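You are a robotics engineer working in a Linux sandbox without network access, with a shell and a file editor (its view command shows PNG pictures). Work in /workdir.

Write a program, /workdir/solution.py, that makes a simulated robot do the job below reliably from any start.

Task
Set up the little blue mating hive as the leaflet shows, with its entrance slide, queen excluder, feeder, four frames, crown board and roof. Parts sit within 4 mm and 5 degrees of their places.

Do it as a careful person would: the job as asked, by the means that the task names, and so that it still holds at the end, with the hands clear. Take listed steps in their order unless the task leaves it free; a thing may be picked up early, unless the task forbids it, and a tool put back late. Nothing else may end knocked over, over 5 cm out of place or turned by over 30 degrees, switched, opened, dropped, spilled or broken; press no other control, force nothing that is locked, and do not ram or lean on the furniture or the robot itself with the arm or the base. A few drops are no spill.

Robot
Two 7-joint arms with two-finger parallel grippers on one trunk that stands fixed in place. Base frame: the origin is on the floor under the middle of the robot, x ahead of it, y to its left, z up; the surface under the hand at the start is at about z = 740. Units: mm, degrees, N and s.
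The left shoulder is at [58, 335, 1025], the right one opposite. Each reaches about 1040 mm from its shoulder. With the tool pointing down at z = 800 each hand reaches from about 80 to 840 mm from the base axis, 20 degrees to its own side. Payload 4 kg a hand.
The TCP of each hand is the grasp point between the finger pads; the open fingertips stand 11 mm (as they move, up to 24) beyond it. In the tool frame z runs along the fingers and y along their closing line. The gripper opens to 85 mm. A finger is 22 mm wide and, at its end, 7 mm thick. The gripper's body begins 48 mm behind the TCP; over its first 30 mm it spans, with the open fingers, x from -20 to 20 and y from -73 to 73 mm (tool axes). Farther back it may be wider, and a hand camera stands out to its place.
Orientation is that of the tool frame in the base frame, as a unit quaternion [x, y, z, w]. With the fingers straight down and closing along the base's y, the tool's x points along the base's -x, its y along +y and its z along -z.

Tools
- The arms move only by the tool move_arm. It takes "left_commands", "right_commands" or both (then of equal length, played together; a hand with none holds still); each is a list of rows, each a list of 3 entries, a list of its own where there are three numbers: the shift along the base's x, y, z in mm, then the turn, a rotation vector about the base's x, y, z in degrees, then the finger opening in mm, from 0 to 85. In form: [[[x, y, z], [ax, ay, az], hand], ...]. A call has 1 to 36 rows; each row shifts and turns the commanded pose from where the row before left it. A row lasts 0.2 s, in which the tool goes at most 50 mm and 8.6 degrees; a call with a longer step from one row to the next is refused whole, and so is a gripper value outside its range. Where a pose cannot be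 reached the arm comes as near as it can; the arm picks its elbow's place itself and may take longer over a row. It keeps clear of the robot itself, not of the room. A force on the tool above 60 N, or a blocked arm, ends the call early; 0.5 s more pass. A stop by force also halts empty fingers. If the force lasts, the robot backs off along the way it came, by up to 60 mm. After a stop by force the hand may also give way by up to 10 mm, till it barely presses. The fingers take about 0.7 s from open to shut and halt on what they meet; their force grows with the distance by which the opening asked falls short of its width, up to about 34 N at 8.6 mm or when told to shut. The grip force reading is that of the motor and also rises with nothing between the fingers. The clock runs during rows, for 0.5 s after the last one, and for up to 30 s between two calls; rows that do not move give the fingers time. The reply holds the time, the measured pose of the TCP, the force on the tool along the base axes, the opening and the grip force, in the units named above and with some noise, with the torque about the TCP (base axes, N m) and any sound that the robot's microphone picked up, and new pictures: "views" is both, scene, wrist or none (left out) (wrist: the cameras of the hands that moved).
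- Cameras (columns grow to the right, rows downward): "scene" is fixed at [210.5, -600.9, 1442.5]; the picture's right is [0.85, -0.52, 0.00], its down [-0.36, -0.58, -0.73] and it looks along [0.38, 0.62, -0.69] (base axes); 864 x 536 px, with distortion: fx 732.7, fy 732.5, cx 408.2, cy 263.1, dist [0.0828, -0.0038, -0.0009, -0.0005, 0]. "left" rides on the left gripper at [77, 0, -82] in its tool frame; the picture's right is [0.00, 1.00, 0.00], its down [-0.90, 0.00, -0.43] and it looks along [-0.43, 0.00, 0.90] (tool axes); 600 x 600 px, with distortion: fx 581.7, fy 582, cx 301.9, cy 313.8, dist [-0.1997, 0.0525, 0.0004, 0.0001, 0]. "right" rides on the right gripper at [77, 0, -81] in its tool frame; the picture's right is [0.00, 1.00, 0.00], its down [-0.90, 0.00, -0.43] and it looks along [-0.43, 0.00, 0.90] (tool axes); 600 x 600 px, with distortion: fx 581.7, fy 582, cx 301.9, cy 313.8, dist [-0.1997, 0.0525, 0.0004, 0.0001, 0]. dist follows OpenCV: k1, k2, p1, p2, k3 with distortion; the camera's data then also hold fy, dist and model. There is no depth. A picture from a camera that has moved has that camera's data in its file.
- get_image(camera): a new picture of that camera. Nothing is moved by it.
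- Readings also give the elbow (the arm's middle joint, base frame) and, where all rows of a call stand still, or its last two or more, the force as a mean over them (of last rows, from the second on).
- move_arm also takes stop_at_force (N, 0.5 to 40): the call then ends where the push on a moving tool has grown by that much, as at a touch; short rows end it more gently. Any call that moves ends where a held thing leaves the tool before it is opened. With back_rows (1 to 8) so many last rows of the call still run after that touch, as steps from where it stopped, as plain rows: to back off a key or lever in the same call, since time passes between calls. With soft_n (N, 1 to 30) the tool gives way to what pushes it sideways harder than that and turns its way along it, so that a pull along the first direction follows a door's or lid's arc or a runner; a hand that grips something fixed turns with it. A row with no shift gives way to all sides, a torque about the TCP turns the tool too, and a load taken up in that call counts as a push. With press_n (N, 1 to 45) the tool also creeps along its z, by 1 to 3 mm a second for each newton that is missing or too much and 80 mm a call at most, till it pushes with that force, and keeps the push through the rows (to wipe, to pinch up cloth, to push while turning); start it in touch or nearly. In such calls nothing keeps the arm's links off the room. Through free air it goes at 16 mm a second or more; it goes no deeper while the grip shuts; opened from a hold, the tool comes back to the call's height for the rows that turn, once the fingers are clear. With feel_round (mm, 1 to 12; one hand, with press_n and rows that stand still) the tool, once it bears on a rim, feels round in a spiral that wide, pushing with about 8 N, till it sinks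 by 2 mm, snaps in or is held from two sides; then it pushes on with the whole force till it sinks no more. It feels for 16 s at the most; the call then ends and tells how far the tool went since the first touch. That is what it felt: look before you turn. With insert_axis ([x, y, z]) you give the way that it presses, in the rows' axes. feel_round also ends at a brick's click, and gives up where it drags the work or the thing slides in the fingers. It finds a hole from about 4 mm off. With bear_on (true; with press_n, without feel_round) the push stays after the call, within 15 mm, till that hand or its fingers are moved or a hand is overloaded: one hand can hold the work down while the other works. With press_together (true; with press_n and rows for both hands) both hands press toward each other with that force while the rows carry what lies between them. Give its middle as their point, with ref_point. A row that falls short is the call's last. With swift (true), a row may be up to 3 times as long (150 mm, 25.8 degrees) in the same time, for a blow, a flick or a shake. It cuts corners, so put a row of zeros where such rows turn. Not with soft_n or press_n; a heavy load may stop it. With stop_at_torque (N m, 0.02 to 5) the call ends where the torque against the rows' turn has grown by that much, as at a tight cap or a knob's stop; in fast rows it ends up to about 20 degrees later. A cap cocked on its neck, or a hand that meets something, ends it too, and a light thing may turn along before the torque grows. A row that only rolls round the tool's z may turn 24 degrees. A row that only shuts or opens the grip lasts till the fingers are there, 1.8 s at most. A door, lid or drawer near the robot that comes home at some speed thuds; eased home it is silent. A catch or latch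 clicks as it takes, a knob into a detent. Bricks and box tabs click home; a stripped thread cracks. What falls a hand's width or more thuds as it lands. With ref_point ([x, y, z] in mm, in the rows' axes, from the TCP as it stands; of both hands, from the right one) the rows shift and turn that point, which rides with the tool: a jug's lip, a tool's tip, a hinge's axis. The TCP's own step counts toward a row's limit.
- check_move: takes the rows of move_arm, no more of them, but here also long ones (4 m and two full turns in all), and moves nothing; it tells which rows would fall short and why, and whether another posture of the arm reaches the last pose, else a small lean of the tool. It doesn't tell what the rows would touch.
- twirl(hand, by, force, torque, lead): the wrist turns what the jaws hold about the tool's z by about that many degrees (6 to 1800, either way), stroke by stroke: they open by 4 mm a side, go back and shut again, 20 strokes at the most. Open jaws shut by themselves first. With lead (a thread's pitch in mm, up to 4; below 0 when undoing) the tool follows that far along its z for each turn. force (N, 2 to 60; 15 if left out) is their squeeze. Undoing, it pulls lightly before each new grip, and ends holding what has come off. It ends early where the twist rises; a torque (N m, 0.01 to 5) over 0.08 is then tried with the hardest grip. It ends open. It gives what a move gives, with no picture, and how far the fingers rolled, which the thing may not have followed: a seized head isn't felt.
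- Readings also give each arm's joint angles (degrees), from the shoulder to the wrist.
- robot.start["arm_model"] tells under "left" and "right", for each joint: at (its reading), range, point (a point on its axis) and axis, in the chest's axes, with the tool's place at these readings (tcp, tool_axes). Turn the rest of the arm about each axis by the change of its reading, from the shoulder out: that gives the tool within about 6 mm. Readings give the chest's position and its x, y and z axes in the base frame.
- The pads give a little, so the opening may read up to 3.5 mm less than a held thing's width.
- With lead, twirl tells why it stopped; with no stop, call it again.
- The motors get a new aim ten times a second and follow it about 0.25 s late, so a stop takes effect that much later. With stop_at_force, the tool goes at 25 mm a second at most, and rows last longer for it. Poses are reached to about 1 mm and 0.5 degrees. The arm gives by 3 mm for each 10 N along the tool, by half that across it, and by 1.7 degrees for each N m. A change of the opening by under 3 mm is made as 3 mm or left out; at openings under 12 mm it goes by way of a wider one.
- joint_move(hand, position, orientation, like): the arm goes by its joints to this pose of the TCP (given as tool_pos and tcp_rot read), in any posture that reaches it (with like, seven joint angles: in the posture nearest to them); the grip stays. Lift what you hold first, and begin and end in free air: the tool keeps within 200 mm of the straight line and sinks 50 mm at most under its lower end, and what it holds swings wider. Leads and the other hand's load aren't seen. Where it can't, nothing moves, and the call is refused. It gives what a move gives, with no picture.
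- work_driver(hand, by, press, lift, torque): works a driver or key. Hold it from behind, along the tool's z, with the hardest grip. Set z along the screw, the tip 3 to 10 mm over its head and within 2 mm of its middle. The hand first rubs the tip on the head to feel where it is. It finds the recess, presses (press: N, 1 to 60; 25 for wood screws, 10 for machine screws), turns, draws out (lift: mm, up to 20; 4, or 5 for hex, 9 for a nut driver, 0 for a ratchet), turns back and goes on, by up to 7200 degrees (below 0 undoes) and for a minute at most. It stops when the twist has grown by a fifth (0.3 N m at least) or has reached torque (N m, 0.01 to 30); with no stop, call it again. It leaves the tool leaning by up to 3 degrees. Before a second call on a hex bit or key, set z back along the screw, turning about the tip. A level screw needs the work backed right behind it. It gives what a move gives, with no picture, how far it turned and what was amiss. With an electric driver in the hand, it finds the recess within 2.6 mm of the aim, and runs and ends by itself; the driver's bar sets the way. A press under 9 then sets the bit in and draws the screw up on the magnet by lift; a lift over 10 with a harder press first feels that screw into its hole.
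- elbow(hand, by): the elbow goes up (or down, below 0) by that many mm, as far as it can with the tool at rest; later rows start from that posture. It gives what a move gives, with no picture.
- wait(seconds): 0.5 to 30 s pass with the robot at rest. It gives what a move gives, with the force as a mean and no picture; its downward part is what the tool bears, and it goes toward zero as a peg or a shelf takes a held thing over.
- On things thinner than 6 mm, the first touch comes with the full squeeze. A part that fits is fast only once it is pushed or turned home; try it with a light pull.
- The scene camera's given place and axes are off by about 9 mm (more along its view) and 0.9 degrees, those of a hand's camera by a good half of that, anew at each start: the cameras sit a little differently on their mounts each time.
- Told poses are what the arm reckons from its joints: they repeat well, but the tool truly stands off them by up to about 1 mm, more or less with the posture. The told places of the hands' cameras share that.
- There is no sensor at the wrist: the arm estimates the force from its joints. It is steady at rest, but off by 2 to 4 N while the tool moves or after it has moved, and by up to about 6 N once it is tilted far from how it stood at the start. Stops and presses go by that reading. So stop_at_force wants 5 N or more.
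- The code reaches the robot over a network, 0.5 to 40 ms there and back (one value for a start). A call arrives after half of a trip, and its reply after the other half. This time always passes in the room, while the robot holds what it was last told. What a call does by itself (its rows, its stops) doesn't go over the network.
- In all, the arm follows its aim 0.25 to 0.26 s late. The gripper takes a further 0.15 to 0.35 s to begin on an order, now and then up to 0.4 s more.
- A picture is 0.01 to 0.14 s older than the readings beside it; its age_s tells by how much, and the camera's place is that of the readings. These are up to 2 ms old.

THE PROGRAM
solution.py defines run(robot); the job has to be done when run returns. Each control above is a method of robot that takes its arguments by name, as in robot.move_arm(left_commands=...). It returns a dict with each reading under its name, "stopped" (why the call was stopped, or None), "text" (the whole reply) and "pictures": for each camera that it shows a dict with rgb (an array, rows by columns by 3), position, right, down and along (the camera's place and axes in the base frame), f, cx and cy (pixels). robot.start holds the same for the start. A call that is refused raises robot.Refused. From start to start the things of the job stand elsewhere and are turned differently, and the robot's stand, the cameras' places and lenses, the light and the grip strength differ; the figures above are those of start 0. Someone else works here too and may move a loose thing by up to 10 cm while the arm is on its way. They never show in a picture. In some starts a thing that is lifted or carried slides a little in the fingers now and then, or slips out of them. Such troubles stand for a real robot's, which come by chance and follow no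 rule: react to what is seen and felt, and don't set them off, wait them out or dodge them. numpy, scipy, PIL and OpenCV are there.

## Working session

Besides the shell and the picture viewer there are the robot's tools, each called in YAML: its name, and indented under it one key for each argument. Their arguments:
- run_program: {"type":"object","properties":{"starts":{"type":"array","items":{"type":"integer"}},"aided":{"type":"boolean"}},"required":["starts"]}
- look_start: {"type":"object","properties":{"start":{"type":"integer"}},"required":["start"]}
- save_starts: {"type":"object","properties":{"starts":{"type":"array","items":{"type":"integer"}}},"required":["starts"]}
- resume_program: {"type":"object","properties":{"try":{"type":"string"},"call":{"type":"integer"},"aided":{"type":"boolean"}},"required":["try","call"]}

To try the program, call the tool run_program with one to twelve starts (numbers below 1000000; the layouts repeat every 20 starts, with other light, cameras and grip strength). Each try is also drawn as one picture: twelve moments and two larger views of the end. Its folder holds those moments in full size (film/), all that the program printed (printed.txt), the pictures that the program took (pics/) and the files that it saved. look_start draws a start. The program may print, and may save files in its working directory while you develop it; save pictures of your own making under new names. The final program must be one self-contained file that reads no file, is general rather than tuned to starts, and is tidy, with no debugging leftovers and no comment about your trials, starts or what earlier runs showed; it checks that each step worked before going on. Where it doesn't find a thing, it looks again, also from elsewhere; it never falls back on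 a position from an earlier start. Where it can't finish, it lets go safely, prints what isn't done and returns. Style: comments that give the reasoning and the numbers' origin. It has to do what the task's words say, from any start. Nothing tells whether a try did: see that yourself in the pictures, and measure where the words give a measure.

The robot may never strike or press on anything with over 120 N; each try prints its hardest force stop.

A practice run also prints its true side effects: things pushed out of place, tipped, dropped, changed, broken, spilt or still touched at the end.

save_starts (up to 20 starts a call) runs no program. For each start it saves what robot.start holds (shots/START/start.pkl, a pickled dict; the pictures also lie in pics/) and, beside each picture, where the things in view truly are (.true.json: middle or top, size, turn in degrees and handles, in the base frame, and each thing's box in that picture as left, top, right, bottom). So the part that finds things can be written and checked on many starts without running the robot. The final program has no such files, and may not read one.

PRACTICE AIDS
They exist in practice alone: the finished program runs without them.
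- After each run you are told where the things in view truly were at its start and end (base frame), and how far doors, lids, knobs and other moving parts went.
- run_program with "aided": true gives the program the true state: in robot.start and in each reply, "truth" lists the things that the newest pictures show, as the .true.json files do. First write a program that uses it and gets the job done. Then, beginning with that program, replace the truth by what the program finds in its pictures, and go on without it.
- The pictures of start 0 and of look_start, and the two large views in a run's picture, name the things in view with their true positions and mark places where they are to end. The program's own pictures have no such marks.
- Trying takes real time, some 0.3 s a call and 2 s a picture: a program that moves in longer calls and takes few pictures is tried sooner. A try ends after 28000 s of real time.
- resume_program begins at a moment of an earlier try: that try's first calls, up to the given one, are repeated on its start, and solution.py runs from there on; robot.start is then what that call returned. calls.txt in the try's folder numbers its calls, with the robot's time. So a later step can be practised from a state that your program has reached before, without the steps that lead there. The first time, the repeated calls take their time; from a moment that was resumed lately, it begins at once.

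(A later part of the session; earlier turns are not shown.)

```bash
cd /workdir && cat src/c_view.py src/d_arm.py
```

```text
# ---------------------------------------------------------------- pictures

# Hue ranges (degrees) and least saturation of the paints, after white balance.
PAINTS = {'red': (-20, 10, 0.45), 'wood': (10, 58, 0.17), 'yellow': (38, 66, 0.42),
          'green': (85, 165, 0.2), 'blue': (192, 240, 0.42)}
WAYS = 8    # edge directions are told apart in this many steps


def sample(image, pixels):
    grid = pixels.astype(np.float32)
    return cv2.remap(image, grid[..., 0], grid[..., 1], cv2.INTER_LINEAR)


class View:
    """A picture from a hand's camera, with the poses of both hands at that moment."""

    def __init__(self, picture, arm):
        self.arm = arm
        self.hands = [(arm.shape.fingers, arm.pose), (arm.other.shape.boxes, arm.other.pose)]
        axes = np.column_stack([picture['right'], picture['down'], picture['along']])
        self.told = make_pose(Rotation.from_matrix(axes).as_matrix(), picture['position'])
        self.correction = np.eye(4)     # set where the view is tied to the hive
        self.focal = np.array([picture['f'], picture.get('fy', picture['f'])])
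        self.centre = np.array([picture['cx'], picture['cy']])
        self.dist = np.array(picture.get('dist', np.zeros(5)), float)
        self.size = np.array(picture['rgb'].shape[1::-1])
        self.rgb = cv2.GaussianBlur(picture['rgb'].astype(np.float32) / 255, (0, 0), 0.8)
        lab = cv2.cvtColor(self.rgb, cv2.COLOR_RGB2Lab)
        self.gx, self.gy = cv2.Sobel(lab, -1, 1, 0) / 8, cv2.Sobel(lab, -1, 0, 1) / 8
        self.paints, self.saturation = self.find_paints()
        self.maps = {}

    @property
    def camera(self):
        return self.correction @ self.told @ self.arm.mount_error

    def find_paints(self):
        """A mask for each paint, and the saturation. The grey table gives the white balance."""
        small, white = self.rgb[::4, ::4], np.ones(3, np.float32)
        for limit in (0.4, 0.2, 0.12):
            hsv = cv2.cvtColor(small * (white.mean() / white), cv2.COLOR_RGB2HSV)
            grey = (hsv[..., 1] < limit) & (hsv[..., 2] > 0.2) & (small.max(-1) < 0.95)
            white = np.median(small[grey], axis=0) if grey.any() else white
        if grey.mean() > 0.25 or not self.arm.whites:
            self.arm.whites.append(white / white.mean())
        white = np.median(self.arm.whites, axis=0)
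        hue, saturation, value = cv2.split(
            cv2.cvtColor(self.rgb / white, cv2.COLOR_RGB2HSV))
        masks = {name: ((hue - low) % 360 <= high - low) & (saturation > least) & (value > 0.1)
                 for name, (low, high, least) in PAINTS.items()}
        masks['grey'] = (saturation < 0.4) & (value > 0.1)
        masks['any'] = value >= 0
        return masks, saturation

    def pixels(self, points):
        """Where points given in the camera's frame appear."""
        k1, k2, p1, p2, k3 = self.dist.tolist()
        depth = np.maximum(points[..., 2], 1)
        x, y = points[..., 0] / depth, points[..., 1] / depth
        r = np.minimum(x * x + y * y, 1.0)
        radial = 1 + r * (k1 + r * (k2 + r * k3))
        return np.stack([x * radial + 2 * p1 * x * y + p2 * (r + 2 * x * x),
                         y * radial + 2 * p2 * x * y + p1 * (r + 2 * y * y)],
                        -1) * self.focal + self.centre

    def project(self, points):
        return self.pixels(apply(inv(self.camera), points))

    def on_level(self, pixels, height):
        """The points at this height that the pixels show."""
        plain = (np.asarray(pixels, float).reshape(-1, 1, 2) - self.centre) / self.focal
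        flat_ = cv2.undistortPoints(plain, np.eye(3), self.dist)[:, 0]
        camera = self.camera
        rays = np.c_[flat_, np.ones(len(flat_))] @ camera[:3, :3].T
        return camera[:3, 3] + rays * ((height - camera[2, 3]) / np.minimum(rays[:, 2:], -1e-3))

    def shows(self, pixels, border=6):
        return ((pixels > border) & (pixels < self.size - border)).all(-1)

    def blocked(self, points, blockers):
        """Which points are hidden by the hands or by the (shape, pose) blockers."""
        out = np.zeros(points.shape[:-1], bool)
        eye = self.camera[:3, 3]
        for boxes, pose in self.hands + [(shape.boxes, pose) for shape, pose in blockers]:
            back = inv(pose)
            start, ends = apply(back, eye), apply(back, points)
            bounds = np.c_[boxes[:, :, 0].min(0), boxes[:, :, 1].max(0)]
            behind = hidden(start, ends, [bounds], skin=-0.7) & ~out
            if behind.any():
                out[behind] = hidden(start, ends[behind], boxes, skin=-0.7)
        return out

    def covered(self, things, paint):
        """A mask of where the (shape, pose) things have this paint."""
        mask = np.zeros(self.size[::-1], np.uint8)
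        for shape, pose in things:
            for box in shape.boxes[shape.box_colours == paint]:
                corners = self.project(apply(pose, wire([box], np.inf))).astype(np.int32)
                cv2.fillConvexPoly(mask, cv2.convexHull(corners), 1)
        return cv2.dilate(mask, np.ones((7, 7))) > 0

    def evidence(self, blur):
        """Maps from -1 to 1: nearness of an edge for each direction, then each paint."""
        if blur not in self.maps:
            xx, yy, xy = (cv2.GaussianBlur((a * b).sum(-1), (0, 0), 1.0) for a, b in
                          ((self.gx, self.gx), (self.gy, self.gy), (self.gx, self.gy)))
            angle = 0.5 * np.arctan2(2 * xy, xx - yy)
            strength = 100 * np.sqrt(np.hypot(xx - yy, 2 * xy))
            lines = cv2.Canny((strength * np.cos(angle)).astype(np.int16),
                              (strength * np.sin(angle)).astype(np.int16), 70, 150, L2gradient=True)
            maps = []
            for way in range(WAYS):
                alike = (lines > 0) & (np.abs(np.sin(angle - way * np.pi / WAYS)) < 0.33)
                distance = cv2.distanceTransform((~alike).astype(np.uint8), cv2.DIST_L2, 3)
                maps.append(np.exp(-0.5 * np.minimum(distance / blur, 6) ** 2))
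            maps += [cv2.GaussianBlur(mask.astype(np.float32), (0, 0), blur / 2)
                     for mask in self.paints.values()]
            maps = 2 * np.array(maps + [maps[0] * 0 + 0.5], np.float16) - 1
            maps[:, [0, -1], :] = maps[:, :, [0, -1]] = 0   # outside the picture nothing is known
            self.maps[blur] = maps
        return self.maps[blur]

    def find_edges(self, pixels, normals, reach):
        """Offset along each normal to the likeliest colour edge, and that edge's strength."""
        steps = np.arange(-reach - 1, reach + 1.1, 0.5)
        line = pixels[:, None] + steps[:, None] * normals[:, None]
        across = (normals[:, ::-1] * (1, -1))[:, None]
        slope = sum(sample(self.gx, line + k * across) * normals[:, 0, None, None]
                    + sample(self.gy, line + k * across) * normals[:, 1, None, None]
                    for k in (-2, 0, 2)) / 3
        slope = cv2.GaussianBlur(norm(slope, axis=2), (5, 1), 1.0)
        left, mid, right = slope[:, :-2], slope[:, 1:-1], slope[:, 2:]
        worth = (((mid >= left) & (mid > right)) * np.sqrt(np.minimum(mid, 8))
                 * np.exp(-1.5 * (steps[1:-1] / reach) ** 2))
        best = np.arange(len(pixels)), worth.argmax(1)
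        left, mid, right = left[best], mid[best], right[best]
        offset = steps[1:-1][best[1]] + 0.25 * (left - right) / np.minimum(left - 2 * mid + right, -1e-6)
        return offset, mid * (worth[best] > 0)


# ---------------------------------------------------------------- fitting a shape to pictures

# How far (mm, degrees) a pose may stray from its first guess, along and about its own axes.
STANDING = (20, 20, 1.0, 0.3, 0.3, 10)
FREE = (10, 10, 10, 10, 10, 10)
ARM_ERROR = 0.8     # the data sheet says that a tool stands up to about 1 mm off its told place


def match_edges(view, shape, pose, blockers, reach):
    """The shape's visible edge points, each with the nearest edge in the picture."""
    points = apply(pose, shape.edge_points)
    pixels = view.project(points)
    ways = view.project(points + shape.edge_ways @ pose[:3, :3].T) - pixels
    length = norm(ways, axis=1)
    seen = (view.shows(pixels) & (length > 0.25) & ~view.blocked(points, blockers)
            & shape.showing(apply(inv(pose), view.camera[:3, 3])))
    if not seen.any():
        return np.zeros((0, 3)), np.zeros((0, 2)), np.zeros((0, 2)), np.zeros(0), np.zeros(0)
    normals = (ways[seen] / length[seen, None])[:, ::-1] * (1, -1)
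    # Pixels count as if seen from 250 mm: close by, an error of 1 mm would put an edge out of reach.
    zoom = np.clip(250 / np.median(norm(points[seen] - view.camera[:3, 3], axis=1)), 1, 2.5)
    offset, strength = view.find_edges(pixels[seen], normals, round(reach * zoom))
    weight = np.minimum(strength / 3, 1) * (strength > 0.6)
    return (shape.edge_points[seen], pixels[seen] + offset[:, None] * normals, normals,
            weight / zoom, offset / zoom)


def solve(misfit, x, stray, scale):
    """One robust Gauss-Newton step that also keeps x within about stray of zero."""
    now = misfit(x)
    slope = np.column_stack([(misfit(x + 0.01 * e) - now) / 0.01 for e in np.eye(len(x))])
    # Neighbouring edge points share their errors, so about ten count as one.
    prior = 3.0 / np.square(stray)
    step = np.zeros(len(x))
    for _ in range(5):
        weighted = slope.T / (1 + ((now + slope @ step) / scale) ** 2)
        step = -np.linalg.solve(weighted @ slope + np.diag(prior), weighted @ now + prior * x)
    return x + step


def edge_misfit(view, camera, pose, match):
    points, found, normals, weight, _ = match
    return weight * ((view.pixels(apply(inv(camera) @ pose, points)) - found) * normals).sum(1)


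def refine(shape, views, pose, stray=STANDING, blockers=(), reaches=(6, 4, 3, 2)):
    """The pose near the given one at which the shape's edges fit the pictures best, and its support.

    Where there are several views, each may see the shape shifted by the arm's own error.
    """
    middle, x = shift(shape.middle), np.zeros(6 + 3 * len(views))
    stray = np.r_[stray, np.full(3 * len(views), ARM_ERROR if len(views) > 1 else 0.001)]

    def posed(p):
        mean = pose @ middle @ nudge(p[:6]) @ inv(middle)
        return [mean] + [shift(slip) @ mean for slip in p[6:].reshape(-1, 3)]

    for reach in reaches:
        matches = [match_edges(view, shape, seen, blockers, reach) for view, seen in zip(views, posed(x)[1:])]
        x = solve(lambda p: np.concatenate([
            edge_misfit(view, view.camera, seen, match)
            for view, seen, match in zip(views, posed(p)[1:], matches)]), x, stray, reach / 4)
        x[6:] = np.clip(x[6:], -2.5 * ARM_ERROR, 2.5 * ARM_ERROR)
    return posed(x)[0], support(shape, views, posed(x)[1:], blockers)


def support(shape, views, poses, blockers=()):
    """How well each view bears its pose out: shares of edge points and of paint that agree."""
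    edges, paint, painted = [], [], shape.skin[shape.colours == shape.paint]
    for view, pose in zip(views, poses):
        *_, weight, offset = match_edges(view, shape, pose, blockers, 4)
        edges += list((weight > 0) & (np.abs(offset) < 1.7))
        points = apply(pose, painted)
        pixels = view.project(points)
        seen = (view.shows(pixels) & ~view.blocked(points, blockers)
                & ~hidden(apply(inv(pose), view.camera[:3, 3]), painted, shape.boxes, 0.1))
        u, v = np.rint(pixels[seen]).astype(int).T
        paint += list(view.paints[shape.paint][v, u])
    # With the added counts a shape nearly out of sight fails, and hidden paint counts neither way.
    return sum(edges) / (len(edges) + 8), (sum(paint) + 1) / (len(paint) + 2)


def merit(found):
    _, (edges, paint) = found
    return edges + 0.3 * paint


# ---------------------------------------------------------------- searching for a shape

def likeness(shape, views, rotations, places, blur, blockers=(), count=60):
    """Score each of n rotations at each of its k places (n, k, 3) by edges and paint."""
    pick = np.random.default_rng(0).permutation
    edge, skin = pick(len(shape.edge_points))[:2 * count], pick(len(shape.skin))[:2 * count]
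    local = np.r_[shape.edge_points[edge], shape.skin[skin]]
    is_edge = np.arange(len(local)) < len(edge)
    turned = local @ rotations.transpose(0, 2, 1)
    ways = shape.edge_ways[edge] @ rotations.transpose(0, 2, 1)
    middle = places.mean(1)
    total = np.zeros(places.shape[:2])
    for view in views:
        maps, back = view.evidence(blur), inv(view.camera)
        names = list(view.paints) + ['']
        # What is hidden and how edges run hardly changes over the places of one rotation.
        eye = np.einsum('nij,ni->nj', rotations, view.camera[:3, 3] - middle)
        points = turned + middle[:, None]
        seen = np.c_[shape.showing(eye[:, None], edge), ~hidden(eye[:, None], shape.skin[skin], shape.boxes, 0.1)]
        seen &= ~view.blocked(points, blockers)
        run = view.project(points[:, is_edge] + ways) - view.project(points[:, is_edge])
        channel = np.zeros(seen.shape, int)
        channel[:, is_edge] = np.rint(np.arctan2(run[..., 0], -run[..., 1]) * WAYS / np.pi) % WAYS
        channel[:, ~is_edge] = [WAYS + names.index(colour) for colour in shape.colours[skin]]
        weight = seen * np.where(is_edge, 1 / len(edge), 1 / len(skin))
        offsets = (turned @ back[:3, :3].T).astype(np.float32)
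        origins = apply(back, places).astype(np.float32)
        batch = max(1, 200000 // (places.shape[1] * len(local)))
        for i in range(0, len(rotations), batch):
            part = slice(i, i + batch)
            pixels = view.pixels(origins[part, :, None] + offsets[part, None])
            u, v = np.moveaxis(np.clip(pixels + 0.5, 0, view.size - 1).astype(int), -1, 0)
            total[part] += (maps[channel[part, None], v, u] * weight[part, None]).sum(-1)
    return total / len(views)


def distinct(shape, poses, count):
    """The first poses that differ from each other."""
    kept = []
    for pose in poses:
        if len(kept) < count and all(
                norm(apply(pose, shape.middle) - apply(other, shape.middle)) > 12
                or gap(pose, other)[1] > 20 for other in kept):
            kept.append(pose)
    return kept


def climb(shape, views, poses, spread, blockers=()):
    """Improve rough poses by random steps that shrink, along and about their own axes."""
    random = np.random.default_rng(0)
    poses, tries = np.array(poses), 40
    for size, blur in ((1, 6), (1, 6), (0.7, 6), (0.6, 3), (0.4, 3), (0.3, 3), (0.2, 3)):
        steps = random.normal(size=(len(poses), tries, 6)) * spread * size
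        steps[:, 0] = 0
        middles = ((shape.middle + steps[..., :3]) @ poses[:, :3, :3].transpose(0, 2, 1)
                   + poses[:, None, :3, 3])
        rotations = Rotation.from_rotvec(steps[..., 3:].reshape(-1, 3), degrees=True).as_matrix()
        rotations = np.repeat(poses[:, :3, :3], tries, axis=0) @ rotations
< truncated lines 288-318 >
...hose paint is not that of a known thing or of the floor.
    """
    span, heights = np.arange(-radius, radius, 10), np.arange(TABLE + 2, TABLE + 190, 10)
    spots = np.stack(np.meshgrid(centre[0] + span, centre[1] + span, heights), -1).reshape(-1, 3)
    spots = np.r_[spots, spots + 5]     # this lattice leaves the smallest gaps
    seen_by, worth = np.zeros(len(spots)), -norm((spots - centre)[:, :2], axis=1) / 400
    for view in views:
        paint = view.paints[shape.paint].astype(np.float32)
        # Shade on the table can pass for pale wood, so strong colour counts for more.
        telling = paint * np.minimum(view.saturation / 0.6, 1) ** 2
        telling[view.covered(blockers, shape.paint)] *= 0.35
        pixels = view.project(spots)
        u, v = np.clip(pixels, 0, view.size - 1).astype(int).T
        seen = view.shows(pixels) & ~view.blocked(spots, blockers)
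        keep = ~seen | (cv2.dilate(paint, np.ones((9, 9)))[v, u] > 0)
        on_table = view.on_level(np.c_[u, v], TABLE)[:, 0] > table_edge
        worth += seen * np.where(on_table, 1, 0.3) * cv2.blur(telling, (35, 35))[v, u]
        spots, seen_by, worth = spots[keep], (seen_by + seen)[keep], worth[keep]
    best = np.argsort(-worth)
    # All parts but the slide look the same when turned half round.
    turns = np.array([(turn(Z, yaw) @ shape.resting(down, 0))[:3, :3] for down in all_round(80)
                      if down[0] > -0.1 or shape is SLIDE for yaw in range(0, 360, 18)])
    yield turns, shape.skin[shape.colours == shape.paint].mean(0), spots[best[seen_by[best] > 1][:1200]]


def search(shape, views, trials, stray, blockers=(), possible=lambda pose: True):
    """The possible poses that the best of the trials lead to, each with its support."""
    rough = []
    for turns, point, spots in trials:
        tiles = np.floor((spots - spots.min(0, initial=1e9)) / 60)
        for tile in np.unique(tiles, axis=0):
            places = spots[(tiles == tile).all(1)] - (turns @ point)[:, None]
            score = likeness(shape, views, turns, places, 6, blockers, count=30)
            for i in np.argsort(-score.max(1))[:6 + len(turns) // 100]:
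                rough.append((score[i].max(), make_pose(turns[i], places[i, score[i].argmax()])))
    rough = distinct(shape, filter(possible, (pose for _, pose in sorted(rough, key=lambda r: -r[0]))), 24)
    if rough:
        spread = (3, 3, 0, 0, 0, 3) if stray is STANDING else (3, 3, 3, 6, 6, 6)
        rough = filter(possible, climb(shape, views, rough, spread, blockers))
    return [refine(shape, views, pose, stray, blockers) for pose in distinct(shape, rough, 8)]


def track(shape, views, pose, spread, blockers=()):
    """Find a shape again that is within spread (along and about its own axes) of a pose.

    Returns the pose and its support. Parallel edges are easily mixed up, so the search is
    repeated unless nearly all edges agree.
    """
    random, spread = np.random.default_rng(0), np.array(spread, float)
    found = [refine(shape, views, pose, spread, blockers)]
    for blur, enough in ((6, 0.91), (12, 0.85), (6, 0.8)):
        if max(found, key=merit)[1][0] > enough:
            break
        turns = np.array([(pose @ nudge(np.r_[0, 0, 0, spread[3:] * random.uniform(-1, 1, 3)]))[:3, :3]
                          for _ in range(24)])
        middles = apply(pose, shape.middle + spread[:3] * random.uniform(-1, 1, (24, 150, 3)))
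        places = middles - (turns @ shape.middle)[:, None]
        score = likeness(shape, views, turns, places, blur, blockers)
        rough = [make_pose(turns[i], places[i, score[i].argmax()]) for i in np.argsort(-score.max(1))[:6]]
        found += [refine(shape, views, guess, spread, blockers)
                  for guess in climb(shape, views, rough, np.minimum(spread / 3, 3), blockers)[:3]]
    return max(found, key=merit)


def right_way_up(views, pose):
    """The excluder's pose or its flip. Its outline is the same either way up, but 11 mm from its
    foot there are slots, and 11 mm from its top there are none. If neither shows, it is upright."""
    rows = [[(0, y, z) for y in range(-34, 35)] for z in (11, 86)]
    upright = 6 * pose[2, 2]
    for view in views:
        if abs(unit(apply(inv(pose), view.camera[:3, 3]) - EXCLUDER.middle)[0]) > 0.5:
            yellow = sample(view.paints['yellow'].astype(np.float32), view.project(apply(pose, rows))) > 0.5
            upright += np.diff(yellow).sum(1) @ (1, -1)
    return pose if upright >= 0 else pose @ shift(0, 0, 97) @ turn(X, 180)


def calibrate(arm, views, hive):
    """Fit the camera's true place on the hand together with the hive's pose.

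    The views are rolled against each other, so the two cannot be traded for one another.
    """
    alone = [track(HIVE, [view], hive, (18, 18, 10, 1, 1, 3))[0] for view in views]
    matches = [match_edges(view, HIVE, pose, (), 2) for view, pose in zip(views, alone)]
    hive = flat(*hive[:2, 3], TABLE, yaw_of(hive))
    # Unknown are the camera's error (sized as in the data sheet), the hive's, and the arm's per view.
    stray = np.r_[4, 4, 6, 0.4, 0.4, 0.4, 20, 20, 0.3, 0.03, 0.03, 10, ([ARM_ERROR] * 3 + [0.1] * 3) * len(views)]
    x = np.zeros(len(stray))
    for scale in (8, 2, 1, 0.5):
        x = solve(lambda p: np.concatenate([
            edge_misfit(view, view.told @ nudge(p[:6]), hive @ nudge(p[6:12]) @ nudge(slip), match)
            for view, match, slip in zip(views, matches, p[12:].reshape(-1, 6))]), x, stray, scale)
    arm.mount_error = nudge(x[:6])
    return hive @ nudge(x[6:12])


# ---------------------------------------------------------------- the arms

CAMERA_PLACE = np.array([77.0, 0.0, -82.0])     # in the tool frame, from the data sheet
CAMERA_ALONG = unit([-0.43, 0.0, 0.90])
TOUCH = 8.0     # N; a push counts as a touch only well above the force estimate's 2 to 4 N error
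FELL_SHORT = 'it fell short'


class Arm:
    """One arm: what it can reach, its moves and its camera."""

    def __init__(self, robot, side):
        self.robot, self.side = robot, side
        self.sign = 1 if side == 'left' else -1
        model = robot.start['arm_model'][side]
        points = np.array(model['point']) + robot.start['chest position']
        self.shoulder = np.r_[points[0, :2], points[1, 2]]
        self.upper, self.fore = norm(points[3] - points[1]), norm(points[5] - points[3])
        self.hand_length = norm(np.subtract(model['tcp'], model['point'][5]))
        self.limits = np.array(model['range'])
        self.mount_error, self.whites = np.eye(4), []
        self.other = self.load = None   # the other arm; the Thing in this hand
        self.note(robot.start)
        self.jaw = 85.0     # the opening asked for

    def note(self, reply):
        side = self.side
        self.pose = make_pose(Rotation.from_quat(reply[side + '_tcp_rot']).as_matrix(),
                              reply[side + '_tool_pos'])
        self.opening, self.joints = reply[side + '_opening'], reply[side + '_joint angles']
        self.force = np.array(reply[side + '_force'])
        if self.load:
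            self.load.pose = self.pose @ self.load.in_hand

    @property
    def shape(self):
        return hand_shape(round(self.opening))

    def forearm(self, point, beyond=(0, 0, 0)):
        """The first four joint angles, with the elbow up, and the way that the forearm then stands.

        They bring to the point what lies so far beyond the wrist, in the forearm's axes.
        """
        reach, (x, y, z) = np.subtract(point, self.shoulder), np.add(beyond, self.fore * Z)
        out, link = np.sqrt(max(reach[:2] @ reach[:2] - y * y, 1)), np.hypot(x, z)
        bend = np.arccos(np.clip((out ** 2 + reach[2] ** 2 - self.upper ** 2 - link ** 2)
                                 / (2 * self.upper * link), -1, 1))
        pitch = np.arctan2(out, reach[2]) - np.arctan2(link * np.sin(bend), self.upper + link * np.cos(bend))
        swing, pitch, bend = np.degrees(
            [np.arctan2(reach[1], reach[0]) - np.arctan2(y, out), pitch, bend - np.arctan2(x, z)])
        return [-self.sign * swing, pitch, 0, bend], turn(Z, swing) @ turn(Y, pitch + bend)

    def posture(self, pose):
        """Joint angles that reach the pose with the elbow up, and the degrees they have to spare."""
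        joints, forearm = self.forearm(backed(pose, self.hand_length)[:3, 3])
        wrist = inv(forearm) @ pose @ turn(Z, 180)
        joints = np.r_[joints, np.degrees([self.sign * np.arctan2(wrist[1, 2], wrist[0, 2]),
                                           np.arccos(np.clip(wrist[2, 2], -1, 1)),
                                           self.sign * np.arctan2(wrist[2, 1], -wrist[2, 0])])]
        # A nearly straight elbow or wrist counts as a limit too: the arm loses a freedom there.
        spare = min(*(joints - self.limits[:, 0]), *(self.limits[:, 1] - joints),
                    joints[3] - 18, joints[5] - 12)
        return joints, spare

    def spare(self, *poses):
        return min(self.posture(pose)[1] for pose in poses)

    def route(self, start, goal):
        """Poses from start to goal. The TCP goes straight, which keeps a load over the table, and
        the wrist's three joints turn evenly, so none comes nearer to its limit than at the ends."""
        ends = [np.r_[pose[:3, 3], self.posture(pose)[0][4:]] for pose in (start, goal)]
        change, poses = ends[1] - ends[0], []
        count = int(2 + max(norm(change[:3]) / 35, norm(change[3:]) / 6))
        for *point, swing, bend, roll in np.linspace(*ends, count)[1:]:
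            hand = turn(Z, self.sign * swing) @ turn(Y, bend) @ turn(Z, self.sign * roll + 180)
            poses.append(shift(point) @ self.forearm(point, self.hand_length * hand[:3, 2])[1] @ hand)
        return poses

    def move(self, *poses, step=40.0, swing=8.0, **options):
        """Go in straight lines through the poses. Returns why it stopped early, or None."""
        rows = []
        for last, pose in zip((self.pose, *poses), poses):
            way, roll = pose[:3, 3] - last[:3, 3], rotation_vector(pose @ inv(last))
            count = int(max(1, np.ceil(norm(way) / step), np.ceil(norm(roll) / swing)))
            rows += [[(way / count).tolist(), (roll / count).tolist(), float(self.jaw)]] * count
        for i in range(0, len(rows), 36):
            reply = self.robot.move_arm(**{self.side + '_commands': rows[i:i + 36]}, **options)
            self.note(reply)
            if reply['stopped']:
                return reply['stopped']
        distance, angle = gap(self.pose, poses[-1])
        return FELL_SHORT if distance > 5 or angle > 3 else None

    def settle(self, pose):
        """Go exactly to a pose near by; the joints' friction leaves a single move 1 mm off."""
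        for _ in range(3):
            distance, angle = gap(self.pose, pose)
            if distance > 0.5 or angle > 0.25:
                stopped = self.move(pose, step=10, swing=3)
                if stopped:
                    raise Trouble(f'the {self.side} arm was stopped: {stopped}')

    def feel_to(self, goal, step=4.0):
        """Go slowly along a straight line until a touch. Returns why it stopped early, or None.

        The line is cut into stretches, and each makes up for the error of the one before.
        """
        start, length = self.pose, gap(self.pose, goal)[0]
        for part in [d / length for d in (4, length - 18) if 3 < d < length - 3] + [1]:
            stopped = self.move(between(start, goal, part), step=step, swing=2, stop_at_force=TOUCH)
            if stopped:
                return stopped
        return None

    def grip(self, opening):
        self.jaw = opening
        self.move(self.pose)

    def holds(self, width):
        """The pads give by up to 3.5 mm; empty fingers read under 1 mm."""
        return self.opening > max(1, width - 4)

    def outline(self):
        """The corners of the hand and of its load, in the tool frame."""
        corners = self.shape.corners
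        if self.load:
            corners = np.r_[corners, apply(self.load.in_hand, self.load.shape.corners)]
        return corners

    def over(self, pose, level):
        """The pose, raised so that hand and load are above a level."""
        return lifted(pose, max(0, level - apply(pose, self.outline())[:, 2].min()))

    def way_to(self, goal, level):
        """Poses that lead up, and across above a level to over the goal."""
        start = self.over(self.pose, level)
        return [start] + [self.over(pose, level) for pose in self.route(start, self.over(goal, level))]

    def swing_to(self, pose):
        """Go by the joints into the elbow-up posture, in free air. False if there is no way."""
        like = np.clip(self.posture(pose)[0], self.limits[:, 0], self.limits[:, 1])
        try:
            self.note(self.robot.joint_move(
                hand=self.side, position=pose[:3, 3].tolist(), like=like.tolist(),
                orientation=Rotation.from_matrix(pose[:3, :3]).as_quat().tolist()))
        except self.robot.Refused:
            return False
        return True

    def travel(self, goal, level):
        """Go up, across above a level, and down to a pose."""
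        step = 28 if self.load else 45
        usual = np.abs(self.posture(self.pose)[0] - self.joints).max() < 50
        stopped = self.move(*self.way_to(goal, level), step=step) if usual else FELL_SHORT
        if stopped == FELL_SHORT:
            # A joint move may sink by 50 mm on its way.
            self.move(self.over(self.pose, level + 60), step=step)
            if not self.swing_to(self.over(goal, level + 60)):
                self.swing_to(self.over(self.rest_pose(), level + 60))
            stopped = self.move(*self.way_to(goal, level), step=step)
        if not stopped and gap(self.pose, goal)[0] > 3:
            stopped = self.move(goal, step=20)
        if stopped:
            raise Trouble(f'the {self.side} arm was stopped: {stopped}')

    def view(self):
        return View(self.robot.get_image(camera=self.side)['pictures'][self.side], self)

    def heading(self, point):
        """The direction in which a point lies from the shoulder, in degrees."""
        return np.degrees(np.arctan2(point[1] - self.shoulder[1], point[0] - self.shoulder[0]))

    def looking_at(self, point, distance, side, tilt, lean):
        """A tool pose whose camera looks at a point.

        The camera stands off toward the heading side, tilt degrees from the vertical; with the
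        fingers straight down that is 25. The whole hand then leans outward by lean, for reach.
        """
        outward = turn(Z, self.heading(point))[:3, 0]
        pose = (turn(np.cross(outward, Z), lean)
                @ tool_pose((0, 0, 0), -Z, turn(Z, side)[:3, 0]) @ turn(Y, 25 - tilt))
        return shift(point - apply(pose, CAMERA_PLACE + distance * CAMERA_ALONG)) @ pose

    def rest_pose(self):
        return tool_pose((400, self.sign * 470, 1050), -Z, X)
```

```bash
cd /workdir && sed -n 286,322p src/c_view.py && cat src/e_bench.py
```

```text
        rotations = Rotation.from_rotvec(steps[..., 3:].reshape(-1, 3), degrees=True).as_matrix()
        rotations = np.repeat(poses[:, :3, :3], tries, axis=0) @ rotations
        places = middles.reshape(-1, 3) - rotations @ shape.middle
        score = likeness(shape, views, rotations, places[:, None], blur, blockers).reshape(-1, tries)
        best = np.arange(len(poses)) * tries + score.argmax(1)
        poses[:, :3, :3], poses[:, :3, 3] = rotations[best], places[best]
    return list(poses[np.argsort(-score.max(1))])


def trials_on_level(shape, views, rests, yaws, centre, radius, paint):
    """Trials for a shape that lies in one of the rests: its mark near all pixels of a paint.

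    A trial is a set of rotations, a point of the shape, and the spots at which to try that point.
    """
    for rest in rests:
        height = apply(rest, shape.mark)[2]
        cells = [np.zeros((0, 2))]
        for view in views:
            mask = cv2.dilate(view.paints[paint].astype(np.uint8), np.ones((shape.halo,) * 2))
            pixels = np.argwhere(mask[::3, ::3])[:, ::-1] * 3
            if len(pixels):
                cells.append(np.rint(view.on_level(pixels, height)[:, :2] / 5) * 5)
        cells = np.unique(np.concatenate(cells), axis=0)
        cells = cells[norm(cells - centre[:2], axis=1) < radius + norm(shape.mark - shape.middle)]
        turns = np.array([(turn(Z, yaw) @ rest)[:3, :3] for yaw in yaws])
        yield turns, shape.mark, np.c_[cells, np.full(len(cells), height)]


def trials_in_space(shape, views, centre, radius, blockers, table_edge):
    """Trials for a shape that lies in any way and at any height.

    The middle of its paint is tried where the lines of sight to that paint meet. Spots come first
    that are near the centre, and whose paint is not that of a known thing or of the floor.
    """
    span, heights = np.arange(-radius, radius, 10), np.arange(TABLE + 2, TABLE + 190, 10)
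    spots = np.stack(np.meshgrid(centre[0] + span, centre[1] + span, heights), -1).reshape(-1, 3)
    spots = np.r_[spots, spots + 5]     # this lattice leaves the smallest gaps


# ---------------------------------------------------------------- what is where

# Sets of viewpoints: the side from which the camera looks, and its tilt from the vertical.
STEEP_VIEWS = (90, 25), (0, 0), (-90, 25)
LOW_VIEWS = (-125, 45), (0, 40), (125, 45)


class Thing:
    """A thing on the table, as far as it is known.

    A part has a seat, its pose in the hive. Its lead lists the offsets from the seat at which it
    is lined up by sight on its way in.
    """

    def __init__(self, shape, seat=None, lead=()):
        self.shape, self.name, self.seat, self.lead = shape, shape.name, seat, lead
        self.pose = self.in_hand = self.grip = self.missed_at = None
        self.seated, self.lost = False, True
        self.edges = 0      # the share of its edges that the pictures last bore out
        self.failed = []    # tool poses at which a grip on it has failed

    def seats(self, hive):
        """Its seats in the base frame: all parts but the slide fit either way round."""
        return [hive @ self.seat @ turn(Z, yaw) for yaw in (0, 180)[:1 if self.shape is SLIDE else 2]]

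    def is_home(self, hive, pose):
        """Whether a pose is its seat, judged at the part's top, which is all that shows.

        A part that is down and in its own groove or notch cannot be far off from wall to wall.
        """
        limits = (3.2, 3.2 if self.shape is SLIDE else 6, 3)
        return any((np.abs(apply(inv(seat) @ pose, self.shape.mark) - self.shape.mark) < limits).all()
                   and gap(pose, seat)[1] < 7 for seat in self.seats(hive))

    def lining_up(self, hive, seat):
        return [shift(hive[:3, :3] @ offset) @ seat for offset in self.lead]


class Bench:
    """The two arms and all things on the table; finds and follows them with the hands' cameras."""

    def __init__(self, robot):
        self.left, self.right = self.arms = Arm(robot, 'left'), Arm(robot, 'right')
        self.left.other, self.right.other = self.right, self.left
        self.hive = Thing(HIVE)
        self.fittings_board, self.parts_board = Thing(FITTINGS_BOARD), Thing(PARTS_BOARD)
        # Each first lead brings the part's foot about 14 mm over what it has to pass. The slide
        # comes down outside the wall and then in over its rails, 40 mm above its seat.
        self.slide = Thing(SLIDE, shift(-45.2, -58.1, 12), [(0, -12, 114), (0, -4, 50)])
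        self.excluder = Thing(EXCLUDER, shift(40.3, 0, 12), [(0, 0, 112)])
        self.feeder = Thing(FEEDER, shift(71.2, 0, 12), [(0, 0, 114)])
        self.frames = [Thing(FRAME, shift(x, 0, 21), [(0, 0, 105)]) for x in (-76, -45, -14, 17)]
        self.crown = Thing(CROWN, shift(0, 0, RIM), [(0, 0, 24)])
        self.roof = Thing(ROOF, shift(0, 0, 98), [(0, 0, 51)])
        self.parts = [self.slide, self.excluder, self.feeder, *self.frames, self.crown, self.roof]
        self.random = np.random.default_rng(0)
        self.things = [self.hive, self.fittings_board, self.parts_board, *self.parts]

    def scene(self, *without):
        """Shape and pose of all known things but these."""
        return [(t.shape, t.pose) for t in self.things if not t.lost and t not in without
                and not (t is self.crown and t.seated)]

    def top(self):
        """A level 13 mm above all that stands on the table."""
        tops = [apply(pose, shape.corners)[:, 2].max()
                for shape, pose in self.scene(self.left.load, self.right.load)]
        return max([TABLE + RIM + 1, *tops]) + 13

    def put_hive(self, pose):
        """Note the hive's pose; the parts in it go along."""
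        for part in self.parts:
            if part.seated:
                part.pose = pose @ inv(self.hive.pose) @ part.pose
        self.hive.pose = pose

    def table_edge(self):
        """The table's front edge lies 185 mm before the middle of the boards."""
        return 200 if self.fittings_board.lost else self.fittings_board.pose[0, 3] - 185

    def room(self, tool, opening, *without):
        """How far a hand at this pose stays from the table, the leaflet and the things."""
        hand = hand_shape(opening)
        x, _, z = apply(tool, hand.corners).T
        least = min(z.min() - TABLE, clearance(hand, tool, self.scene(*without)))
        if not self.fittings_board.lost:
            # The leaflet's easel leans back by 30 degrees and is 265 high. Its foot is at least
            # 165 behind the middle of the boards, and behind a part that has fallen there.
            foot = max([self.fittings_board.pose[0, 3] + 165,
                        *(apply(thing.pose, thing.shape.corners)[:, 0].max() - 15 for thing in without)])
            least = min(least, np.maximum(0.87 * (foot - x) + 0.5 * (z - TABLE), z - TABLE - 265).min())
        return least

    def crowding(self, part, points):
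        """By how much the other things reach into the cone that a hand needs over each point.

        It counts alike if a point is near the table's edge, or too far for an upright hand.
        """
        points = np.array(points)[:, :2]
        reach = np.min([norm(points - arm.shoulder[:2], axis=1) for arm in self.arms], axis=0)
        total = np.maximum(reach - 620, 0) + np.maximum(self.table_edge() + 120 - points[:, 0], 0) / 3
        for shape, pose in self.scene(part):
            x, y, height = (apply(pose, shape.wire) - BOARD * Z).T
            needed = np.interp(height, (-3, -2, 5, 45, 80), (0, 36, 48, 62, 75))
            total += [(needed - np.hypot(x - a, y - b)).max(initial=0) for a, b in points]
        return total

    def open_spots(self):
        """Spots well inside the table, which ends 40 mm before the boards and 160 beside them."""
        (x, right), (_, left) = self.fittings_board.pose[:2, 3], self.parts_board.pose[:2, 3]
        return np.array(list(itertools.product(np.arange(x - 100, x + 101, 20),
                                               np.arange(right - 190, left + 191, 20))))

    # ------------------------------------------------------------ moving about

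    def go(self, arm, goal):
        """Travel to a pose; the other arm makes way first if it is idle and in the way."""
        other = arm.other
        way = [goal, *arm.way_to(goal, self.top())[:0:-2]]
        crossed = arm.sign * (goal[1, 3] - other.pose[1, 3]) < 0
        moving = [(arm.shape, np.eye(4))] + ([(arm.load.shape, arm.load.in_hand)] if arm.load else [])
        if not other.load and (crossed or any(
                clearance(other.shape, inv(pose) @ other.pose, moving) < 30 for pose in way)):
            self.rest(other)
        arm.travel(goal, self.top())

    def rest(self, arm):
        if gap(arm.pose, arm.rest_pose())[0] > 20:
            arm.travel(arm.rest_pose(), self.top())

    def take_viewpoint(self, arm, point, distance, side=None, tilt=0, avoid=()):
        """Bring the camera to the free viewpoint that is nearest to the one asked for.

        side is the camera's heading from the point; left out, it is on the arm's far side.
        """
        side = arm.heading(point) if side is None else side
        if arm.other.load:
            avoid = [*avoid, (arm.other.shape, arm.other.pose), (arm.other.load.shape, arm.other.load.pose)]
        choices = itertools.product(range(-20, 51, 10), (0, 40, 90), (0, -20, 20, -45, 45))
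        for lean, farther, aside in sorted(choices, key=lambda c: abs(c[0]) + c[1] / 4 + abs(c[2]) / 2):
            pose = arm.looking_at(np.asarray(point, float), distance + farther, side + aside, tilt, lean)
            if (arm.spare(pose, arm.over(pose, self.top())) > 5 and self.room(pose, 85) > 25
                    and apply(pose, hand_shape(85).corners)[:, 2].min() > self.top() - 30
                    and clearance(hand_shape(85), pose, avoid) > 35):
                if gap(arm.pose, pose)[0] > 2:
                    arm.jaw = 85.0
                    try:
                        self.go(arm, pose)
                    except Trouble as trouble:
                        print(f'Looking from where the hand got to: {trouble}')
                return True
        return False

    def look(self, arm, point, distance, *angles):
        """Pictures of a point, one for each (side from the arm's far side, tilt) in reach."""
        other = arm.other
        if other.load and norm(other.pose[:2, 3] - point[:2]) < 300:
            aside = shift(0, point[1] + other.sign * 300 - other.pose[1, 3], 0) @ other.pose
            other.move(other.over(other.pose, self.top()), other.over(aside, self.top()), step=25)
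        return [arm.view() for side, tilt in angles or [(0, 0)]
                if self.take_viewpoint(arm, point, distance, arm.heading(point) + side, tilt)]

    def nearer_arm(self, point):
        free = [arm for arm in self.arms if not arm.load]
        return min(free, key=lambda arm: norm(point[:2] - arm.shoulder[:2]))

    # ------------------------------------------------------------ finding things

    def possible(self, thing, pose):
        """Whether a thing can be there: over the table, and not within a frame or the feeder.

        Only the slide is small enough for that.
        """
        middle, skin = apply(pose, thing.shape.middle), apply(pose, thing.shape.skin)
        others = [t for t in (self.feeder, *self.frames) if t is not thing and not t.lost and thing is not self.slide]
        return middle[0] > self.table_edge() and middle[2] > TABLE - 5 and all(
            np.mean(box_distance(apply(inv(t.pose), skin), t.shape.bounds) < -1) < 0.15 for t in others)

    def accept(self, thing, pose, shares, expected=False):
        """Take a fitted pose as the thing's if it is possible and the pictures bear it out.

        Where the thing was expected, good edges or good paint will do: shade and glare spoil either.
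        """
        edges, paint = shares
        if expected and (edges > 0.8 or (edges > 0.6 and paint > 0.75)):
            edges = paint = 1
        if (edges < 0.7 or paint < {SLIDE: 0.15, EXCLUDER: 0.3}.get(thing.shape, 0.45)
                or apply(pose, thing.shape.corners)[:, 2].min() < TABLE - 5 or not self.possible(thing, pose)):
            return False
        thing.lost, thing.edges = False, shares[0]
        if thing is self.hive:
            self.put_hive(flat(*pose[:2, 3], TABLE, yaw_of(pose)) if lean_of(pose) < 1.2 else pose)
        else:
            thing.pose = pose if thing in self.parts else flat(*pose[:2, 3], TABLE, yaw_of(pose))
        return True

    def follow(self, thing, views, spread):
        """Find a thing again within spread of where it is thought to be."""
        if thing.pose is None or not views:
            return False
        return self.accept(thing, *track(thing.shape, views, thing.pose, spread, self.scene(thing)), True)

    def spot(self, thing, views, centre, radius, fallen=False):
        """Search pictures for a thing: as it stands and then, if it may have fallen, lying in any way."""
        shape, blockers, found = thing.shape, self.scene(thing), []
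        level = BOARD if thing in self.parts else TABLE
        yaws = (range(0, 180, 5) if thing in self.parts else
                range(0, 360, 5) if thing is self.hive else range(-120, -59, 3))
        sides = [shape.resting(down, level - 3) for down in shape.stable_sides()]

        def on_level(rests, yaws, paint=shape.paint):
            return trials_on_level(shape, views, rests, yaws, centre, radius, paint)

        def worth(fit):
            # Of two fits the one that shows more is better: little evidence agrees by chance.
            pose = fit[0]
            return merit(fit) + likeness(shape, views, pose[None, :3, :3], pose[None, None, :3, 3], 3, blockers)[0, 0] / 2

        lying = on_level(sides, range(0, 360, 10)), FREE
        kinds = [lying if shape is SLIDE else (on_level([shift(0, 0, level)], yaws), STANDING)]
        if fallen:
            kinds.append((trials_in_space(shape, views, centre, radius, blockers, self.table_edge()), FREE))
            # The slide may hide its tab, and then shows only by its edges.
            kinds.append((on_level(sides, range(0, 360, 10), 'any'), FREE) if shape is SLIDE else lying)
        for trials, stray in kinds if views else ():
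            fresh = search(shape, views, trials, stray, blockers, functools.partial(self.possible, thing))
            if fresh and stray is FREE and shape in (FRAME, EXCLUDER):
                # These are nearly square, so the best fit may be some quarter turns out.
                best = max(fresh, key=worth)[0] @ shift(shape.middle)
                fresh += [track(shape, views, best @ turn(X, angle) @ shift(-shape.middle), FREE, blockers)
                          for angle in range(0, 360, 90)]
            found = sorted(found + fresh, key=worth, reverse=True)
            if found and (found[0][1][0] > 0.93 or worth(found[0]) > 1.6) and self.accept(thing, *found[0]):
                return True
        return any(self.accept(thing, *fit) for fit in found)

    def find(self, thing, near=None):
        """Look for a thing near where it was, then all over the table; end with a close look.

        A fit with few edges may be a chance likeness, and counts only once no better one is near.
        """
        near = np.r_[(apply(thing.pose, thing.shape.middle) if near is None else near)[:2], BOARD + 30]
        grid = [np.array([x, y, BOARD + 30]) for x in (440, 660) for y in (-480, -240, 0, 240, 480)]
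        rounds = [(near, STEEP_VIEWS, 0.78), (near, LOW_VIEWS, 0.78), (near, STEEP_VIEWS, 0.7)]
        rounds += [(point, STEEP_VIEWS, 0.74) for point in sorted(grid, key=lambda p: norm(p - near))]
        for point, angles, least in rounds:
            thing.lost = True
            views = self.look(self.nearer_arm(point), point, 400, *angles)
            if not self.follow(thing, views, (10, 10, 10, 8, 8, 8)) or thing.edges < 0.78:
                self.spot(thing, views, point, 200, thing in self.parts)
            edges = thing.edges
            if not thing.lost and self.confirm(thing) and max(edges, thing.edges) > least:
                return
        raise GiveUp(f'the {thing.name} was not found')

    def confirm(self, thing):
        """Look at a thing closely from two or three sides."""
        point = apply(thing.pose, thing.shape.middle)
        distance = 220 + 0.8 * np.ptp(thing.shape.corners, axis=0).max()
        views = self.look(self.nearer_arm(point), point, distance, (0, 0), (100, 30), (-100, 30))
        found = self.follow(thing, views, (5, 5, 5, 4, 4, 4))
        if found and thing is self.excluder:
            thing.pose = right_way_up(views, thing.pose)
        return found

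    def see_hive(self, views):
        """Update the hive's pose and tie the views to it, which cancels each camera's own error."""
        if not self.follow(self.hive, views, (8, 8, 1, 0.4, 0.4, 3)):
            before = self.hive.pose
            if not self.spot(self.hive, views, before[:3, 3], 130):
                self.find(self.hive)
            if gap(before, self.hive.pose)[0] > 12:
                return False
        for view in views:
            seen, _ = refine(self.hive.shape, [view], self.hive.pose, (2, 2, 2, 0.4, 0.4, 0.6),
                             self.scene(self.hive))
            view.correction = self.hive.pose @ inv(seen) @ view.correction
        return True

    def take_stock(self, thing):
        """Find a thing that has got away, and the loose parts that it may have knocked."""
        point = np.r_[apply(thing.pose, thing.shape.middle)[:2], BOARD + 30]
        near = [part for part in self.parts if part is not thing and not part.seated
                and box_distance(apply(inv(part.pose), [point]), part.shape.boxes)[0] < 110]
        thing.lost = True
        if near:
            point[:2] = (point[:2] + np.mean([part.pose[:2, 3] for part in near], axis=0)) / 2
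            views = self.look(self.nearer_arm(point), point, 400, *STEEP_VIEWS)
            for part in near:
                part.lost = not self.follow(part, views, (4, 4, 2, 3, 3, 3))
        for part in [thing, *near]:
            if part.lost:
                self.find(part)

    def survey(self):
        """Calibrate both cameras on the hive and find all things."""
        self.rest(self.left)
        if not any(self.sight_hive(np.array([x, y, TABLE + 60]))
                   and self.calibrated(self.right) and self.calibrated(self.left)
                   for x, y in ((560, 0), (480, 100), (600, -150), (680, 100), (450, -100))):
            raise Trouble('the hive was not found')
        self.rest(self.left)

        # The fittings lie to the right of the hive, the crown board and the roof to its left.
        point = np.array([540, self.hive.pose[1, 3] - 300, BOARD])
        if not self.spot(self.fittings_board, self.look(self.right, point, 480), point, 200):
            self.find(self.fittings_board, point)
        board = self.fittings_board.pose
        point = board[:3, 3] + (0, 0, 30)
        views = self.look(self.right, point, 400, (100, 20), (0, 0), (-100, 20))
        racked = [*self.frames, self.excluder]
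        for part, rack in zip(racked, RACKS):
            part.pose, part.lost = board @ rack, False
        for part in racked:
            part.lost = not self.follow(part, views, (4, 6, 1, 2, 1, 2))
        for part in [self.feeder, *(part for part in racked if part.lost), self.slide]:
            if not (self.spot(part, views, point, 230) and (part is not self.slide or self.confirm(part))):
                self.find(part, point)

        point = point + (0, 585, 0)
        views = self.look(self.left, point, 430, (0, 0), (100, 20))
        for thing in (self.roof, self.crown, self.parts_board):
            if not self.spot(thing, views, point, 100 if thing is self.parts_board else 230):
                self.find(thing, point)

    def sight_hive(self, point):
        """A first, rough pose of the hive; its height is left free, as the camera may be off."""
        self.right.mount_error = self.left.mount_error = np.eye(4)
        views = self.look(self.right, point, 430)
        trials = trials_on_level(HIVE, views, [shift(0, 0, TABLE)], range(0, 360, 5), point, 230, 'wood')
        found = [track(HIVE, views, pose, (10, 10, 15, 1, 1, 3))
                 for pose, _ in sorted(search(HIVE, views, trials, STANDING), key=merit)[-3:]]
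        pose, (edges, _) = max(found, key=merit, default=(np.eye(4), (0, 0)))
        self.hive.pose, self.hive.lost = flat(*pose[:2, 3], TABLE, yaw_of(pose)), edges < 0.6
        return not self.hive.lost

    def calibrated(self, arm):
        point = self.hive.pose[:3, 3] + (0, 0, 90)
        # Views from two distances tell a shifted camera from a turned one.
        views = joined(self.look(arm, point, distance, angles) for distance, angles in (
            (330, (115, 25)), (200, (0, 15)), (280, (-115, 25))))
        if len(views) < 2:
            return False
        # The far views come first: in them the hive is found most surely.
        pose = calibrate(arm, views, calibrate(arm, views[::2], self.hive.pose))
        # Only the grooves and the landing board tell the hive's two ends apart.
        ways = [refine(HIVE, views, way) for way in (pose, pose @ turn(Z, 180))]
        return self.accept(self.hive, *max(ways, key=merit))
```

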